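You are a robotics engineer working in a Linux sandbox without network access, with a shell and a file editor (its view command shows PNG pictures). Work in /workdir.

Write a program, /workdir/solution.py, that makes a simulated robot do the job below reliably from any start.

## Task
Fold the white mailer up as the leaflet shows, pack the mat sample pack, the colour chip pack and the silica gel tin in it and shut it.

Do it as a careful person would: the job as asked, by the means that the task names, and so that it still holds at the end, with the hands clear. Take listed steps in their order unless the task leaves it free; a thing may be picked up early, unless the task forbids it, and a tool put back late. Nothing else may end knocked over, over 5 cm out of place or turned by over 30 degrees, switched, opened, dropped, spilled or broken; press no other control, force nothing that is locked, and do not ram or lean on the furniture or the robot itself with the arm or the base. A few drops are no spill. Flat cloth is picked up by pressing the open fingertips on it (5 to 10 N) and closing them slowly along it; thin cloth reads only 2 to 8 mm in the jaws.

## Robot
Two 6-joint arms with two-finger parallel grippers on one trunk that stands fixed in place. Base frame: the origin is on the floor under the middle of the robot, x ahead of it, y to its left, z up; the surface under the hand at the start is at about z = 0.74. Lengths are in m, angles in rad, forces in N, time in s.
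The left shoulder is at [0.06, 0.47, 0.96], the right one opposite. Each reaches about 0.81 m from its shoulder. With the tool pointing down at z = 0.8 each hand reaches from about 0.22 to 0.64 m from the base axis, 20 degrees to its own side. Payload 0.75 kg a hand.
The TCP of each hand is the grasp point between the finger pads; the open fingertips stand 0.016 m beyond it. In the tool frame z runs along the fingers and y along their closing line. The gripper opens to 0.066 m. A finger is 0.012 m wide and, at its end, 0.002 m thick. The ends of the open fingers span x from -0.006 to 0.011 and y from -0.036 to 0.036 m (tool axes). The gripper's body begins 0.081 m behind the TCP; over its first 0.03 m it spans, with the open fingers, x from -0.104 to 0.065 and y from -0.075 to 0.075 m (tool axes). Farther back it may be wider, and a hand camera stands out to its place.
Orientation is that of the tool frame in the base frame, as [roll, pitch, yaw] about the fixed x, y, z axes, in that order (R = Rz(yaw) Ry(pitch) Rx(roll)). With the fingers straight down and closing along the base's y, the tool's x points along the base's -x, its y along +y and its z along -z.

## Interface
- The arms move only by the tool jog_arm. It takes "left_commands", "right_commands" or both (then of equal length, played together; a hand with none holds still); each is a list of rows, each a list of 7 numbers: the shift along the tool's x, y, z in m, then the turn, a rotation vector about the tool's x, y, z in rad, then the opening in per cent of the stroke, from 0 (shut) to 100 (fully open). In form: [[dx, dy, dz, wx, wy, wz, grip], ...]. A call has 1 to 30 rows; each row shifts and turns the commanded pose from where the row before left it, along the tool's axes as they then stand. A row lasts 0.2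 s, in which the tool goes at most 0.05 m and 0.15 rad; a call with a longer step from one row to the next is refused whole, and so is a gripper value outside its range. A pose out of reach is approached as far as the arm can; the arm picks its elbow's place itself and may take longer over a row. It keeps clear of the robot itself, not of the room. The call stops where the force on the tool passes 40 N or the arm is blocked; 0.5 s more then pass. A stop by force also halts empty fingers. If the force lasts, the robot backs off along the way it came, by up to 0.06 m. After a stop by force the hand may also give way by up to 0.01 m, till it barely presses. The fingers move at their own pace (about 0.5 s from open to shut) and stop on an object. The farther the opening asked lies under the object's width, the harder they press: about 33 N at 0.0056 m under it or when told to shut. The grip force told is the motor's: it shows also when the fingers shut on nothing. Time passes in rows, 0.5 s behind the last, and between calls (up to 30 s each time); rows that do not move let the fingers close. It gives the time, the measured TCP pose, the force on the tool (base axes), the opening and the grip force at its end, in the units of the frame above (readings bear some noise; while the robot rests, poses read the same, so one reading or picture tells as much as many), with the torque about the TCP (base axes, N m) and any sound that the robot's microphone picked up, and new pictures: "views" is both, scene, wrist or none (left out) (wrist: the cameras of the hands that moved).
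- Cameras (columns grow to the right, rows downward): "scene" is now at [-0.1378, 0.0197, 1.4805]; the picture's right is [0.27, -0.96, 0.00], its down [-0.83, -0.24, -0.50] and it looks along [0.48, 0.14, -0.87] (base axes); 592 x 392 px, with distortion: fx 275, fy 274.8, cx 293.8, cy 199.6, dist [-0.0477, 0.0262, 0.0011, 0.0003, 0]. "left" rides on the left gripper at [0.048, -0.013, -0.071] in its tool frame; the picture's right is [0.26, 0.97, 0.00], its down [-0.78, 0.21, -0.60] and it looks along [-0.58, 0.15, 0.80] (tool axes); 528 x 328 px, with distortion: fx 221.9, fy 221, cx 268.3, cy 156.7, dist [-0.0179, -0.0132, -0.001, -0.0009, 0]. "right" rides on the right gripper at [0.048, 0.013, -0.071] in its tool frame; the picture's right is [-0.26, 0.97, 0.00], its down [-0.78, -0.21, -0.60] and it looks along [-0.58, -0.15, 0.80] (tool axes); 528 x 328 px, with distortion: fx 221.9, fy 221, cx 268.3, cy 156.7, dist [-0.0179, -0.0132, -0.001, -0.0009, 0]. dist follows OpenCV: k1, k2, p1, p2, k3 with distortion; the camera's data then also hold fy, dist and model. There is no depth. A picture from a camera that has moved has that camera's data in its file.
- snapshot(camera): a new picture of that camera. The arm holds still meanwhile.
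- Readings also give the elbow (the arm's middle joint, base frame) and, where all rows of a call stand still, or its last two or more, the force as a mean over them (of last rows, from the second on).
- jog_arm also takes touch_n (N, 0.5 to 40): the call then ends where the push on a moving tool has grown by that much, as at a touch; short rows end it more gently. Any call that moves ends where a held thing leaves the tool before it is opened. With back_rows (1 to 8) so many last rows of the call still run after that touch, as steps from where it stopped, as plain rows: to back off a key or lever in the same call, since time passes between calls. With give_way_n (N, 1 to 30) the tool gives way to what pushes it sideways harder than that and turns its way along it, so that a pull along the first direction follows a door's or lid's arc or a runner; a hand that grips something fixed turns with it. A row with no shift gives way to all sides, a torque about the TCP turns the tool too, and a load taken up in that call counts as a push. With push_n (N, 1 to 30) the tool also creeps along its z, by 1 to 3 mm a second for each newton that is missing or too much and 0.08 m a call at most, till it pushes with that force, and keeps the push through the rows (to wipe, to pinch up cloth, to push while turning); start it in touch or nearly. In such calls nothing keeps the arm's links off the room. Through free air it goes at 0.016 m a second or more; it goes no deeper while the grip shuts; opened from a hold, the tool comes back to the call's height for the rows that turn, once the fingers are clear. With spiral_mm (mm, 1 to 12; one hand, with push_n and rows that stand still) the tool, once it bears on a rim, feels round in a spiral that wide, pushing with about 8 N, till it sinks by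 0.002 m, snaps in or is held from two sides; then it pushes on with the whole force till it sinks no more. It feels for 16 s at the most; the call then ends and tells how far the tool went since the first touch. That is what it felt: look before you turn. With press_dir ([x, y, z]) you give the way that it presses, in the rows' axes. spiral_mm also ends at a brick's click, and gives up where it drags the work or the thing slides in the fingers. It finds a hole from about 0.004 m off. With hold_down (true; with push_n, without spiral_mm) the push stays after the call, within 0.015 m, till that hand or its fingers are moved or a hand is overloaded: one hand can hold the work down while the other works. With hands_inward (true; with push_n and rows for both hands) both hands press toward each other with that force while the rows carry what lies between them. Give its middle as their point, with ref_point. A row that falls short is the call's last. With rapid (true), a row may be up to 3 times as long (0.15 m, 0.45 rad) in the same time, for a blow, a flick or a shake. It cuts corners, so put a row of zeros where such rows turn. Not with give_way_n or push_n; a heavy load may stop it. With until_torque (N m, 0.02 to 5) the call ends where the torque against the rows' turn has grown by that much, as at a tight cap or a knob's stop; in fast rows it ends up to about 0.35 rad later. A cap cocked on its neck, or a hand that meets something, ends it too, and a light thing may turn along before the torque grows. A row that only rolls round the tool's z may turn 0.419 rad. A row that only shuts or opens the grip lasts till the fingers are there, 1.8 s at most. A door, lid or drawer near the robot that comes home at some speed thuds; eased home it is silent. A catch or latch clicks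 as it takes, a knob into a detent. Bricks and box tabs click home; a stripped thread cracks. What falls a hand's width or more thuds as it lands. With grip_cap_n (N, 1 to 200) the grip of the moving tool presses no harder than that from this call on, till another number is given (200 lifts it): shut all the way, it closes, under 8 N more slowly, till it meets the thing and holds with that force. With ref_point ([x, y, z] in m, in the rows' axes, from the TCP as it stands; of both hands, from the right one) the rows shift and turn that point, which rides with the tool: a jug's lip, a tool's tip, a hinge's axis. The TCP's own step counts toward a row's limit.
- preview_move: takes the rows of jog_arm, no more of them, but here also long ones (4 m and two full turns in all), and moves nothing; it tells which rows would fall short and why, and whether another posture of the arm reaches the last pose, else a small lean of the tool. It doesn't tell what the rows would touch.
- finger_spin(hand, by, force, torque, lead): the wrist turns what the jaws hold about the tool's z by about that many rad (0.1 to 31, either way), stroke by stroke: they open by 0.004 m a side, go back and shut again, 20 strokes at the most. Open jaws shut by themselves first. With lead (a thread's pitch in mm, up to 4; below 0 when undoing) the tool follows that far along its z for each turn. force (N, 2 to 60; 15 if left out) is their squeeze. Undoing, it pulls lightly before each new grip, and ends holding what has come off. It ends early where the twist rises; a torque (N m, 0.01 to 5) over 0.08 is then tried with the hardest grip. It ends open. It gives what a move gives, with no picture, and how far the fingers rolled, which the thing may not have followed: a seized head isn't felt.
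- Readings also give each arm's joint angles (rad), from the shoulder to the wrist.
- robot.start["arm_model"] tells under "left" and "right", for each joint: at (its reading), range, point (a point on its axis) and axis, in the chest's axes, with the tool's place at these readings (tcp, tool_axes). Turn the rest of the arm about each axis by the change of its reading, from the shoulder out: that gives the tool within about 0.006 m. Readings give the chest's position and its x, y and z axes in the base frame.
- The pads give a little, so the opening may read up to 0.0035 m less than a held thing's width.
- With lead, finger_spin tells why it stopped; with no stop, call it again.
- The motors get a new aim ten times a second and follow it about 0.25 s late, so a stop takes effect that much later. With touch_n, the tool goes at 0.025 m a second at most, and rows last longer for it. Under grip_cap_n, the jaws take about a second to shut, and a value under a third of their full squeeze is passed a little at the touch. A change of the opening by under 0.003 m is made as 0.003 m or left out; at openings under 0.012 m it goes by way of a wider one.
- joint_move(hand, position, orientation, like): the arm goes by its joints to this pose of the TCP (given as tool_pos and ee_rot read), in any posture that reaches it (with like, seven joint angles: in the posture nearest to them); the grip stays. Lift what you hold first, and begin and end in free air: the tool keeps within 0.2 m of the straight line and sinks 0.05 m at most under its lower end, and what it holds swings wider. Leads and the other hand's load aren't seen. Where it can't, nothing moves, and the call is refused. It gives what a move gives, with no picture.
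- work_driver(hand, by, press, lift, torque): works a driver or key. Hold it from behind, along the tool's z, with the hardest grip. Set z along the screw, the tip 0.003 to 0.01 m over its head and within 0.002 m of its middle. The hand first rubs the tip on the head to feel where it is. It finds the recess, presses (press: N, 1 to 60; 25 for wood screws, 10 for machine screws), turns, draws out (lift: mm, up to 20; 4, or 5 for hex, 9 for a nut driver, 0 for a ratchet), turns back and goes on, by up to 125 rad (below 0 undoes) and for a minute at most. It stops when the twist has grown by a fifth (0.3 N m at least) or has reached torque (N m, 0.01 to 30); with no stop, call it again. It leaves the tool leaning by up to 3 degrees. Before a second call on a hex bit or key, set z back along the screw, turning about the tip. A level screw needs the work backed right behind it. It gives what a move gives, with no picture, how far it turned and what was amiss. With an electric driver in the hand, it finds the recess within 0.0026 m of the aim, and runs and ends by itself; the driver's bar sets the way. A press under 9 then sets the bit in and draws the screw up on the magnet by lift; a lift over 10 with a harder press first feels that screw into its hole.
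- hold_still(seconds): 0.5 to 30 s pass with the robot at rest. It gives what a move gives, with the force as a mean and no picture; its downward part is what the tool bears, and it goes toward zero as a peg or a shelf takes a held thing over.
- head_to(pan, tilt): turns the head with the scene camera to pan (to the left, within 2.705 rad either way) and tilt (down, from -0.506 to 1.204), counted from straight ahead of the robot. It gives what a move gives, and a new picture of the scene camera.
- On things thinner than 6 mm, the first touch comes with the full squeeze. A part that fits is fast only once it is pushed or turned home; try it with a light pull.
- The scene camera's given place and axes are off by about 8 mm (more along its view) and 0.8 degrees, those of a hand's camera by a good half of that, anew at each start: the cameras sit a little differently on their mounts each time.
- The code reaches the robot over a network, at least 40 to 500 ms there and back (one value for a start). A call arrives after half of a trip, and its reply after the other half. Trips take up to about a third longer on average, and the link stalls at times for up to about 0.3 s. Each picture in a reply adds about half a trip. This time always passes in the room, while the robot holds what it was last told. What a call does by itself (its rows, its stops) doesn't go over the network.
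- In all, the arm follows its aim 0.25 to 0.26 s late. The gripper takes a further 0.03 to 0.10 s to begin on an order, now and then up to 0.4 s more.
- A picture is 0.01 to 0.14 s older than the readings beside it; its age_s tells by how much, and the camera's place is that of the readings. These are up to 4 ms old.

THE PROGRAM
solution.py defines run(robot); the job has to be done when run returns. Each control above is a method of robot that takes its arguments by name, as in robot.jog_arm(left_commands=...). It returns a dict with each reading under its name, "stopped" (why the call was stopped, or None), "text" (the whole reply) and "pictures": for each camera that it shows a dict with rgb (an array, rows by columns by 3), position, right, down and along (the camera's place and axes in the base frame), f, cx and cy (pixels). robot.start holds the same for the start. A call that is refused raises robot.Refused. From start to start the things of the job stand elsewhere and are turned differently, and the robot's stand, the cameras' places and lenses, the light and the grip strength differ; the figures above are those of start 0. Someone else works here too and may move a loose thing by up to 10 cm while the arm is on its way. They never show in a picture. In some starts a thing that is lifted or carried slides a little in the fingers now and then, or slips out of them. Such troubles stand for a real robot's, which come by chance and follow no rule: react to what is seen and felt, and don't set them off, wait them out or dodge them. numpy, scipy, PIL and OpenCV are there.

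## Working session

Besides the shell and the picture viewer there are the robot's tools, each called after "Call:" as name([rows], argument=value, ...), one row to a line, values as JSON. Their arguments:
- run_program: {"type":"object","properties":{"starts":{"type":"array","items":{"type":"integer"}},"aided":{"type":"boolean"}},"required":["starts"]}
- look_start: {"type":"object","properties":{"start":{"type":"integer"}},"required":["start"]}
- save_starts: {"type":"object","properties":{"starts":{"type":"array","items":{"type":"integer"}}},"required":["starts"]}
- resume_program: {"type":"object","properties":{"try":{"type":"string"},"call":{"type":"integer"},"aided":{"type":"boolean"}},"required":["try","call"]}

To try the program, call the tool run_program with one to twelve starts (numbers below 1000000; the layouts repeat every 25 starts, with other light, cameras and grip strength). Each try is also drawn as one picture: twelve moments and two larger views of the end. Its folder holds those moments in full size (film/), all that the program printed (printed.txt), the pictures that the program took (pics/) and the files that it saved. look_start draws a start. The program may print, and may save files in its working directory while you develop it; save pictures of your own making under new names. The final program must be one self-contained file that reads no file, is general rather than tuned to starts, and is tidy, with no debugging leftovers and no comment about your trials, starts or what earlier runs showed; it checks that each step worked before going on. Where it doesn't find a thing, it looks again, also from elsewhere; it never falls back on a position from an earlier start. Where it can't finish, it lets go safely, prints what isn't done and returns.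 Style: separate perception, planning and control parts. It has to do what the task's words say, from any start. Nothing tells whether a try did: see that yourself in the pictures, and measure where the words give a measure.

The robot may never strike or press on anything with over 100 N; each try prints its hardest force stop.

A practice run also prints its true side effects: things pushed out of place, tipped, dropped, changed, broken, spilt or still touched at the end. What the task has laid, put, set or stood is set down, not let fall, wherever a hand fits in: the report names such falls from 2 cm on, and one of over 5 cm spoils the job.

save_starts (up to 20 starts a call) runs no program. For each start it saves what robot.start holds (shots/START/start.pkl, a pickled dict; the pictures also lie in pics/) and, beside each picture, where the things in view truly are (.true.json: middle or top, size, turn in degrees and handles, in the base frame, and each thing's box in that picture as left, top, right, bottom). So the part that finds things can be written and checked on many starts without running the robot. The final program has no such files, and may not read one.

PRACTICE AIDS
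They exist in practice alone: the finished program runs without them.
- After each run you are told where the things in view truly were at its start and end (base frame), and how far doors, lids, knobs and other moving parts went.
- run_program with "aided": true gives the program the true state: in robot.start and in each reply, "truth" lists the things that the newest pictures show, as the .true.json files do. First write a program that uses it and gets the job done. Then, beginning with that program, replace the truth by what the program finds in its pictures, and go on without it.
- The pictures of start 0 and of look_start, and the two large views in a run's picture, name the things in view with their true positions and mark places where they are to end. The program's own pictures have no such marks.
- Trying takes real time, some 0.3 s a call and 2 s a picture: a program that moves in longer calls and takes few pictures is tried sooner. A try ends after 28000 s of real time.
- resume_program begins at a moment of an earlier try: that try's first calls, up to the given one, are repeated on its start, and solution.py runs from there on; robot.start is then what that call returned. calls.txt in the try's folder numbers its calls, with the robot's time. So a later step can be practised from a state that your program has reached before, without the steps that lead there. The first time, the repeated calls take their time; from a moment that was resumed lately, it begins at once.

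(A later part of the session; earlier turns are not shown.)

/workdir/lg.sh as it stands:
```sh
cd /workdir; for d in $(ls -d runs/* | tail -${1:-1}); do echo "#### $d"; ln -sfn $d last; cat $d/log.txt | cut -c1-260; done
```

```bash
cd /workdir; sh lg.sh 2 | cut -c1-170
```

```text
#### runs/094_start8
    - 220 [ 27 -77  16] p [ 0  5 -1] r e[-1 3 1] F[3 -5 2] o65.9 g0.6 l e[-1 0 0] F[3 1 19] o0.0 g21.9 [416,6,-88,t0] F=15
    - 221 [ 26 -74  22] p [0 5 0] r e[0 3 -2] F[-4 -2 -2] o65.9 g0.7 l e[-1 0 0] F[2 1 19] o0.0 g21.9 [416,6,-87,t0] F=19
    - 222 [ 26 -71  28] p [0 6 1] r e[0 3 -1] F[-4 -3 -2] o65.9 g0.8 l e[-1 0 0] F[2 0 20] o0.0 g21.2 [416,6,-87,t0] F=26
    - 223 [ 25 -69  34] p [0 7 1] r e[-1 3 -2] F[-3 -3 -4] o65.9 g1.0 l e[-1 0 0] F[2 1 20] o0.0 g22.5 [417,6,-87,t0] F=31
    - 224 [ 25 -67  40] p [0 6 2] r e[-1 5 -2] F[-4 -2 -6] o59.7 g1.6 l e[-1 0 0] F[2 2 20] o0.0 g21.5 [417,6,-87,t0] F=40
    - 225 [ 25 -65  44] p [0 5 2] r e[0 4 -3] F[-6 1 -6] o55.4 g1.6 l e[-1 0 0] F[1 1 21] o0.0 g21.9 [417,6,-87,t0] F=46
    - 226 [ 24 -62  48] p [0 4 2] r e[0 2 -3] F[-7 1 -6] o49.9 g1.5 l e[-1 0 0] F[1 0 20] o0.0 g22.1 [417,6,-87,t0] F=51
    - 227 [ 24 -58  51] p [0 3 2] r e[-1 -1 -5] F[-6 1 -6] o45.2 g1.4 l e[-1 0 0] F[2 1 20] o0.0 g21.6 [417,6,-87,t0] F=56
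    - 228 [ 24 -54  54] p [0 3 1] r e[-1 -2 -5] F[-5 -1 -7] o42.9 g1.6 l e[-1 0 0] F[0 1 21] o0.0 g21.8 [417,6,-87,t0] F=60
    - 229 [ 24 -50  56] p [0 3 1] r e[-1 -2 -5] F[-4 -2 -6] o43.3 g2.1 l e[-1 0 0] F[2 1 20] o0.0 g21.9 [417,6,-87,t0] F=66
    - 230 [ 24 -45  58] p [0 3 1] r e[-1 -2 -4] F[-3 -2 -6] o41.0 g2.6 l e[-1 0 0] F[2 1 20] o0.0 g21.9 [417,6,-87,t0] F=75
    - 231 [ 23 -40  59] p [0 3 0] r e[-1 -3 -4] F[0 -5 0] o41.0 g1.6 l e[-1 0 0] F[3 2 19] o0.0 g21.9 [417,6,-87,t0] F=80
    - 232 [ 23 -35  59] p [0 3 0] r e[-1 -1 -3] F[4 -7 -1] o38.6 g2.9 l e[-1 0 0] F[1 2 20] o0.0 g22.2 [417,6,-87,t0] F=90
207 raise front wall 26s:  [417,5,-87,t0] B=42 F=50 i+=16 i-=16 w+=7 | d(0,-4,-1) w+:0 594/703
stop before raise the front wall 244
calls 244 time 26 cpu 5
#### runs/095_start9
    - 278 [ 42 -67  40] p [ 0  3 -2] r e[3 6 -2] F[2 -1 2] o59.2 g0.3 l e[0 0 0] F[0 0 16] o0.0 g25.6 [423,3,-90,t0] F=46
    - 279 [ 41 -65  45] p [ 0  2 -1] r e[3 5 -4] F[-5 1 -4] o54.1 g0.4 l e[0 0 0] F[1 0 17] o0.0 g25.9 [423,3,-90,t0] F=50
    - 280 [ 41 -61  49] p [0 2 1] r e[3 3 -4] F[-4 1 -3] o49.3 g0.3 l e[0 0 0] F[1 -1 16] o0.0 g25.8 [423,3,-90,t0] F=55
    - 281 [ 41 -58  52] p [0 3 2] r e[3 3 -3] F[-5 1 -3] o44.5 g1.1 l e[0 0 0] F[-1 -1 16] o0.0 g25.5 [423,3,-90,t0] F=64
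    - 282 [ 41 -53  54] p [0 3 1] r e[3 1 -4] F[-4 0 -4] o44.8 g1.6 l e[0 0 0] F[0 0 16] o0.0 g25.7 [423,3,-90,t0] F=67
    - 283 [ 41 -49  56] p [0 3 1] r e[4 1 -5] F[-3 -1 -4] o42.2 g1.7 l e[0 0 0] F[2 2 14] o0.0 g25.7 [424,3,-89,t0] F=72
    - 284 [ 41 -44  58] p [0 3 0] r e[4 0 -5] F[-1 -3 -3] o42.2 g1.8 l e[0 0 0] F[2 1 14] o0.0 g25.5 [424,3,-89,t0] F=78
    - 285 [ 40 -39  59] p [0 3 0] r e[4 0 -5] F[1 -3 -2] o39.8 g1.6 l e[0 0 0] F[2 2 16] o0.0 g26.0 [424,3,-89,t0] F=85
    - 286 [ 40 -34  59] p [0 3 0] r e[5 0 -5] F[6 -6 -1] o37.4 g2.6 l e[-1 1 0] F[2 3 15] o0.0 g26.1 [427,3,-87,t0] F=88
    - 287 [ 40 -29  58] p [ 0  3 -1] r e[5 -1 -4] F[6 -6 1] o37.4 g2.4 l e[-1 2 0] F[1 3 15] o0.0 g26.1 [427,3,-87,t0] F=94
    - 288 [ 40 -23  57] p [ 0  3 -1] r e[4 -1 -4] F[7 -6 2] o37.4 g1.4 l e[-1 2 0] F[2 2 15] o0.0 g26.4 [427,3,-87,t0] F=101
    - 289 [ 40 -17  55] p [ 0  3 -1] r e[4 -1 -3] F[6 -5 2] o37.3 g1.3 l e[-1 2 0] F[2 2 16] o0.0 g25.4 [427,3,-87,t0] F=109
    - 290 [ 40 -12  52] p [ 0  2 -2] r e[3 -3 -2] F[5 -6 4] o37.2 g0.9 l e[-1 2 0] F[2 2 16] o0.0 g25.7 [427,3,-87,t0] F=113
    - 291 [40 -7 49] p [ 0  2 -2] r e[2 -2 -1] F[6 -5 4] o37.1 g1.4 l e[-1 2 0] F[1 1 15] o0.0 g25.8 [427,3,-87,t0] F=121
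    - 292 [40 -2 45] p [ 0  3 -3] r e[2 0 -2] F[5 -5 4] o37.1 g1.1 l e[-1 2 0] F[1 2 16] o0.0 g26.1 [427,3,-87,t0] F=131
    - 293 [40  2 41] p [ 0  5 -7] r e[2 -1 0] F[6 -8 8] o37.2 g0.8 l e[-1 2 0] F[2 3 15] o0.0 g25.6 [427,3,-87,t0] F=137 FE+=-3 FE-=-3
    - 294 [40  5 36] p [ 0  4 -7] r e[2 -2 2] F[7 -8 11] o37.1 g0.5 l e[-1 2 -1] F[3 2 15] o0.0 g25.9 [427,3,-87,t0] F=142 FE+=-12 FE-=-12
    - 296 [40  2 41] p [ 0  4 -6] r e[2 3 -3] F[-5 1 0] o37.0 g0.2 l e[-1 2 -1] F[1 0 18] o0.0 g25.7 [428,3,-87,t0] F=142 FE+=-19 FE-=-19
    - 297 [40 -7 49] p [ 0  1 -1] r e[3 1 -3] F[-4 2 -2] o37.0 g0.3 l e[-1 2 -1] F[0 0 18] o0.0 g26.0 [428,3,-87,t0] F=124 FE+=-10 FE-=-10
    - 298 [ 40 -17  55] p [ 0  1 -1] r e[2 1 -2] F[-5 2 -2] o37.0 g0.0 l e[-1 2 -1] F[1 1 17] o0.0 g26.3 [428,3,-87,t0] F=110 FE+=-10 FE-=-10
    - 299 [ 40 -29  58] p [0 1 0] r e[0 1 -1] F[-5 2 -2] o37.0 g0.2 l e[-1 2 0] F[0 1 17] o0.0 g25.8 [428,3,-87,t0] F=96 FE+=-10 FE-=-10
    - 300 [ 40 -39  59] p [0 0 0] r e[0 0 -2] F[-4 3 -2] o39.8 g0.0 l e[-1 2 0] F[1 1 16] o0.0 g25.7 [428,3,-87,t0] F=86 FE+=-10 FE-=-10
    - 301 [ 41 -49  56] p [0 0 0] r e[-1 0 -1] F[-4 3 -2] o43.0 g0.1 l e[-1 2 0] F[1 1 16] o0.0 g25.6 [428,3,-87,t0] F=86 FE+=-10 FE-=-10
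    - 302 [ 41 -54 116] p [0 0 0] r e[2 1 -5] F[1 0 -2] o43.0 g0.0 l e[-1 2 0] F[0 1 16] o0.0 g25.8 [428,3,-87,t0] F=86 FE+=-10 FE-=-10
267 raise front wall 41s:  [428,3,-87,t0] B=38 F=86 FE+=-10 FE-=-10 i+=17 i-=16 w+=6 | d(-5,-1,0) w+:0 690/861
stop before raise the back wall 311
calls 311 time 41 cpu 9
```

```bash
cd /workdir; wc -l src/*.py; cat exp.py; cat mk.sh lg.sh sm.sh
```

```text
   303 src/a_geometry.py
   551 src/b_perception.py
   211 src/c_control.py
   505 src/d_planning.py
   902 src/e_job.py
  2472 total
RESUME=[('093_start8',207),('093_start9',267)]; STEPS=1; TRACE=('front',); SPLIT=('overbend',); ONLY=('front',)
cd /workdir; cat src/[a-e]_*.py dev.py "$@" > solution.py; python -m pyflakes solution.py 2>/dev/null | grep -v 'imported but\|redefinition' ; python -c "import ast;ast.parse(open('solution.py').read())"
cd /workdir; for d in $(ls -d runs/* | tail -${1:-1}); do echo "#### $d"; ln -sfn $d last; cat $d/log.txt | cut -c1-260; done
# short summary of the last N runs: step list, troubles, end
cd /workdir; for d in $(ls -d runs/* | tail -${1:-1}); do echo "#### $d"; python - $d <<'P'
import sys,re
L=open(sys.argv[1]+'/log.txt').read().split('\n'); out=[]
for l in L:
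    m=re.match(r'(\d+) (.*?) \d+s:',l)
    if m:
        w=m.group(2).replace(' sample pack','').replace('colour chip pack','chips').replace('silica gel ','').replace(' wall','').replace('right','R').replace('left','L').replace(' to its place','').replace('calibrate arms','cal').replace(' inner','')
        out.append(m.group(1)+':'+w)
    elif l.startswith('   ! ') and ('click' in l or 'left the tool' in l or 'ended' in l) or l.startswith(('    .','   inbox')) or not l: pass
    else: out.append('\n'+l[:210]+'\n')
print(', '.join(out).replace('\n, ','\n').replace(', \n','\n').replace('\n\n','\n').strip())
P
done
```

```bash
cd /workdir; cat src/a_geometry.py
```

```text
"""Fold a roll-end mailer from its flat blank, pack three things in it and shut it.

Parts: geometry (arms and mailer), perception, control, planning and the job itself.
Lengths are in metres and angles in radians, except in the mailer's own frame, where
places are given in millimetres and folds in degrees.
"""
import copy
from collections import Counter
from contextlib import suppress
from functools import partial
from itertools import product

import cv2
import numpy as np
from scipy import fft
from scipy.ndimage import gaussian_filter, map_coordinates, median_filter
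from scipy.optimize import least_squares
from scipy.spatial.transform import Rotation

# ======================================================================================
# Geometry
# ======================================================================================

MM = 0.001
TABLE = 0.74
UP = np.array([0.0, 0.0, 1.0])
SIDE = {'left': 1.0, 'right': -1.0}
OTHER = {'left': 'right', 'right': 'left'}


class Trouble(Exception):
    """A step cannot be done as planned."""


def rot_x(angle):
    c, s = np.cos(angle), np.sin(angle)
    return np.array([[1, 0, 0], [0, c, -s], [0, s, c]])


def rot_y(angle):
    c, s = np.cos(angle), np.sin(angle)
    return np.array([[c, 0, s], [0, 1, 0], [-s, 0, c]])


def rot_z(angle):
    c, s = np.cos(angle), np.sin(angle)
    return np.array([[c, -s, 0], [s, c, 0], [0, 0, 1]])


def turn(vector):
    """The rotation matrix of a rotation vector."""
    return cv2.Rodrigues(np.array(vector, float))[0]


def turn_of(matrix):
    return Rotation.from_matrix(matrix).as_rotvec()


def unit(vectors):
    vectors = np.asarray(vectors, float)
    return vectors / np.maximum(np.linalg.norm(vectors, axis=-1, keepdims=True), 1e-12)


def wrap(angle):
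    return (angle + np.pi) % (2 * np.pi) - np.pi


def spaced(start, end, step):
    """Even values from start (left out) to end, at most one step apart."""
    return np.linspace(start, end, max(1, int(np.ceil(abs(end - start) / step))) + 1)[1:]


# ------------------------------------------------------------------------------ the arms

Q_MIN = np.array([-3.0, -1.78, 0.1, -2.95, -1.75, -2.95])
Q_MAX = np.array([3.0, 1.18, 3.05, 2.95, 2.12, 2.95])
UPPER_ARM, FOREARM, HAND = np.array([0.05955, 0.0, 0.3]), 0.3, 0.1998
FLANGE = np.array([[0, 0, 1.0], [0, 1.0, 0], [-1.0, 0, 0]])
TIP = np.array([3.7, 0.0, 15.5]) * MM        # middle between the fingers' ends, from the TCP
STROKE = 66 * MM


def shoulder(hand):
    return np.array([0.06, 0.47 * SIDE[hand], 0.96])


def linkage(hand, q):
    """TCP, tool axes, and each joint's axis with a point on it."""
    mirror, base = -SIDE[hand], shoulder(hand)
    waist = rot_z(mirror * q[0])
    upper = waist @ rot_y(q[1])
    elbow = base + upper @ UPPER_ARM
    fore = upper @ rot_y(q[2] - np.pi / 2)
    wrist = elbow + fore[:, 0] * FOREARM
    rolled = fore @ rot_x(mirror * q[3])
    bent = rolled @ rot_y(q[4])
    axes = np.array([mirror * UP, waist[:, 1], waist[:, 1], mirror * fore[:, 0], rolled[:, 1],
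                     mirror * bent[:, 0]])
    return (wrist + bent[:, 0] * HAND, bent @ rot_x(mirror * q[5]) @ FLANGE, axes,
            np.array([base, base, elbow, wrist, wrist, wrist]))


def forward(hand, q):
    return linkage(hand, q)[:2]


def inverse(hand, tcp, axes, bend=1):
    """Joint angles for a tool pose, or None beyond the reach; bend is the sign of the wrist's bend."""
    mirror = -SIDE[hand]
    wrist = tcp - axes[:, 2] * HAND - shoulder(hand)
    out, far, upper = np.hypot(*wrist[:2]), np.linalg.norm(wrist), np.linalg.norm(UPPER_ARM)
    cosine = (upper ** 2 + far ** 2 - FOREARM ** 2) / (2 * upper * far)
    if abs(cosine) >= 1:
        return None
    rise = np.arctan2(wrist[2], out) + np.arccos(cosine)
    q1 = mirror * np.arctan2(wrist[1], wrist[0])
    q2 = np.arctan2(UPPER_ARM[2], UPPER_ARM[0]) - rise
    q3 = np.pi / 2 - q2 - np.arctan2(wrist[2] - upper * np.sin(rise), out - upper * np.cos(rise))
    rest = (rot_z(mirror * q1) @ rot_y(q2 + q3 - np.pi / 2)).T @ axes @ FLANGE.T
    return np.array([q1, q2, q3, mirror * np.arctan2(bend * rest[1, 0], -bend * rest[2, 0]),
                     bend * np.arccos(np.clip(rest[0, 0], -1, 1)),
                     mirror * np.arctan2(bend * rest[0, 1], bend * rest[0, 2])])


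def posture(hand, tip, axes, bend=1):
    """Joint angles for a pose of the fingertips, within range and with the wrist not straight, or None."""
    q = inverse(hand, tip - axes @ TIP, axes, bend)
    return q if q is not None and np.all(q > Q_MIN) and np.all(q < Q_MAX) and abs(q[4]) > 0.13 else None


def pointing(azimuth, elevation, roll=0.0):
    """Tool axes, from degrees. Without roll the fingers close level and the camera hangs below."""
    azimuth, elevation, roll = np.radians([azimuth, elevation, roll])
    return rot_z(azimuth) @ rot_y(elevation) @ rot_x(roll) @ FLANGE


def bearing(hand, point):
    """Azimuth in degrees from a hand's shoulder to a point."""
    way = np.asarray(point)[:2] - shoulder(hand)[:2]
    return np.degrees(np.arctan2(way[1], way[0]))


def finger_corners(opening, side, length=35.0):
    """Corners of one finger in the tool frame: four at its end, then four farther back."""
    part = length / 35.0
    rings = ((0.0, (-1.1, 8.6), (0.0, 0.94)),
             (length, (-1.1 - 12.0 * part, 8.6 + 7.3 * part), (3.0 * part, 0.94 + 14.6 * part)))
    return np.array([[x * MM, side * (opening / 2 + y * MM), TIP[2] - back * MM]
                     for back, xs, ys in rings for x in xs for y in ys])


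def hand_boxes(hand, opening):
    """Lowest and highest corners of boxes round a hand, in its tool's axes and from its fingertips."""
    half, eye = opening / 2 / MM, -13 * SIDE[hand]
    return np.array([[(-14, -half - 14, -12), (16, half + 14, 16)], [(-29, -half - 27, -81), (25, half + 27, -12)],
                     [(-30, -76, -104), (24, 76, -76)], [(24, eye - 14, -102), (65, eye + 14, -72)],
                     [(-112, -24, -135), (10, 24, -83)], [(-32, -32, -220), (32, 32, -132)]]) * MM - TIP


def box_points(low, high, step):
    """Points all through a box, its corners among them."""
    return np.stack(np.meshgrid(*[np.r_[a, spaced(a, b, step)] for a, b in zip(low, high)]), -1).reshape(-1, len(low))


# ---------------------------------------------------------------------------- the mailer
# Its frame: X along the base's long side, Y toward the lid, Z up from the table.

CARD = 3.0


class Panel:
    """A rigid piece of the blank: its outline when flat, and the crease that it hangs on."""

    def __init__(self, parent, crease, outward, outline):
        self.parent = parent
        self.outward = np.array([*outward, 0.0])
        self.pivot = self.outward * crease + UP * CARD / 2
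        self.axis = np.cross(self.outward, UP)
        outline = np.array(outline, float)
        area = np.sum(outline[:, 0] * np.roll(outline[:, 1], -1) - outline[:, 1] * np.roll(outline[:, 0], -1))
        self.outline = outline if area > 0 else outline[::-1]
        sides = unit(np.roll(self.outline, -1, 0) - self.outline)
        self.inward = np.c_[-sides[:, 1], sides[:, 0]]
        grid = box_points(outline.min(0), outline.max(0), 14)
        grid = np.vstack([outline, grid[self.depth(grid) > -2]])
        self.points = np.c_[grid, np.full(len(grid), CARD / 2)]

    def depth(self, places):
        """How far places lie within the outline; below zero they lie outside."""
        return np.min(places @ self.inward.T - np.sum(self.outline * self.inward, 1), -1)


def cut_blank():
    """The panels by name, parents first. A name ends in + or - for the side of X."""
    def both_sides(half):
        return half + [(-x, y) for x, y in reversed(half)]

    def band(x0, x1, y0, y1):
        return [(x0, -y0), (x1, -y1), (x1, y1), (x0, y0)]

    panels = {
        'base': Panel(None, 0, (0, 1), both_sides([(98, -52.5), (98, 52.5)])),
        'front': Panel('base', 52.5, (0, -1), both_sides([(94.5, -52.5), (94.5, -112.7)])),
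        'back': Panel('base', 52.5, (0, 1), both_sides([(94.5, 52.5), (94.5, 113.5)])),
        'lid': Panel('back', 113.5, (0, 1), both_sides([(87.3, 113.5), (87.3, 214.8)])),
        'tuck': Panel('lid', 214.8, (0, 1), both_sides([(82.4, 214.8), (82.4, 246), (79.5, 257),
                                                        (71.4, 265), (60.4, 268)])),
    }
    ear = [(94.7, 54.5), (140, 55.5), (142.7, 58), (142.7, 95.7), (117.5, 110), (94.7, 111.3)]
    wing = [(87.3, 115.5), (100, 118.5), (112, 127.5), (125, 141), (138.5, 158.5), (138, 189.5), (87.3, 207.3)]
    for mark, s in (('+', 1), ('-', -1)):
        for name, parent, crease, outline in (
                ('front ear', 'front', 94.7, [(x, -y) for x, y in ear]),
                ('back ear', 'back', 94.7, ear),
                ('wing', 'lid', 87.3, wing),
                ('outer', 'base', 98.2, band(98.2, 159.4, 53.8, 53.8)),
                ('top', 'outer' + mark, 159.4, band(159.4, 166.2, 49.7, 49.5)),
                ('inner', 'top' + mark, 166.2, band(166.2, 224.7, 49.5, 47))):
            panels[name + mark] = Panel(parent, crease, (s, 0), [(s * x, y) for x, y in outline])
    return panels


PANELS = cut_blank()


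class Mailer:
    """Where the mailer stands and how far each crease is folded."""

    def __init__(self, x, y, yaw, folds=None):
        self.x, self.y, self.yaw = x, y, yaw
        self.folds = {name: 0.0 for name in PANELS if name != 'base'} | (folds or {})
        self.origin, self.axes = np.array([x, y, TABLE]), rot_z(yaw)
        self._frames = {'base': (self.origin, self.axes)}

    def folded(self, folds):
        return Mailer(self.x, self.y, self.yaw, self.folds | folds)

    def placed(self, x, y, yaw):
        return Mailer(x, y, yaw, self.folds)

    def frame(self, name):
        """Origin and axes of the flat blank's frame as this panel carries it."""
        if name not in self._frames:
            panel = PANELS[name]
            origin, axes = self.frame(panel.parent)
            swing = turn(panel.axis * np.radians(self.folds[name]))
            self._frames[name] = origin + axes @ (panel.pivot - swing @ panel.pivot) * MM, axes @ swing
        return self._frames[name]

    def frames(self):
        """The origins and axes of all panels."""
        return tuple(map(np.array, zip(*map(self.frame, PANELS))))

    def at(self, places, name='base'):
        """Robot coordinates of places given on a panel of the flat blank."""
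        origin, axes = self.frame(name)
        return origin + np.asarray(places, float) @ axes.T * MM

    def local(self, points, name='base'):
        origin, axes = self.frame(name)
        return (np.asarray(points) - origin) @ axes / MM

    def face(self, name, height=CARD):
        outline = PANELS[name].outline
        return self.at(np.c_[outline, np.full(len(outline), height)], name)

    def cloud(self):
        return np.vstack([self.at(panel.points, name) for name, panel in PANELS.items()])

    def away_from(self, other):
        """How far it stands from another's place, and by how many degrees it is turned against it."""
        return np.linalg.norm(self.origin - other.origin), abs(np.degrees(wrap(self.yaw - other.yaw)))

    def tool(self, azimuth, elevation, roll=0.0):
        """Tool axes with the azimuth counted from the mailer's X."""
        return self.axes @ pointing(azimuth, elevation, roll)


# ------------------------------------------------------------------------ the things to pack

MAT, CHIPS, TIN = 'mat sample pack', 'colour chip pack', 'silica gel tin'
PACK_SIZES = {MAT: (130, 55, 16), CHIPS: (100, 50, 16), TIN: (65, 40, 16)}


class Pack:
    """A box-shaped thing that lies flat, its underside at the height floor, its length along yaw."""

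    def __init__(self, name, x, y, yaw, floor=TABLE):
        self.name, self.x, self.y, self.yaw, self.floor = name, x, y, yaw, floor
        self.size = np.array(PACK_SIZES[name]) * MM
        self.origin, self.axes = np.array([x, y, floor]), rot_z(yaw)

    def placed(self, x, y, yaw):
        return Pack(self.name, x, y, yaw, self.floor)

    def cloud(self, step=1.0):
        half = self.size * [0.5, 0.5, 0]
        return self.origin + box_points(-half, self.size - half, step) @ self.axes.T

    def gap(self, points):
        """How far the nearest of some points is from it, seen from above."""
        beyond = np.abs((points - self.origin) @ self.axes[:, :2]) - self.size[:2] / 2
        return np.linalg.norm(np.maximum(beyond, 0), axis=1).min()
```

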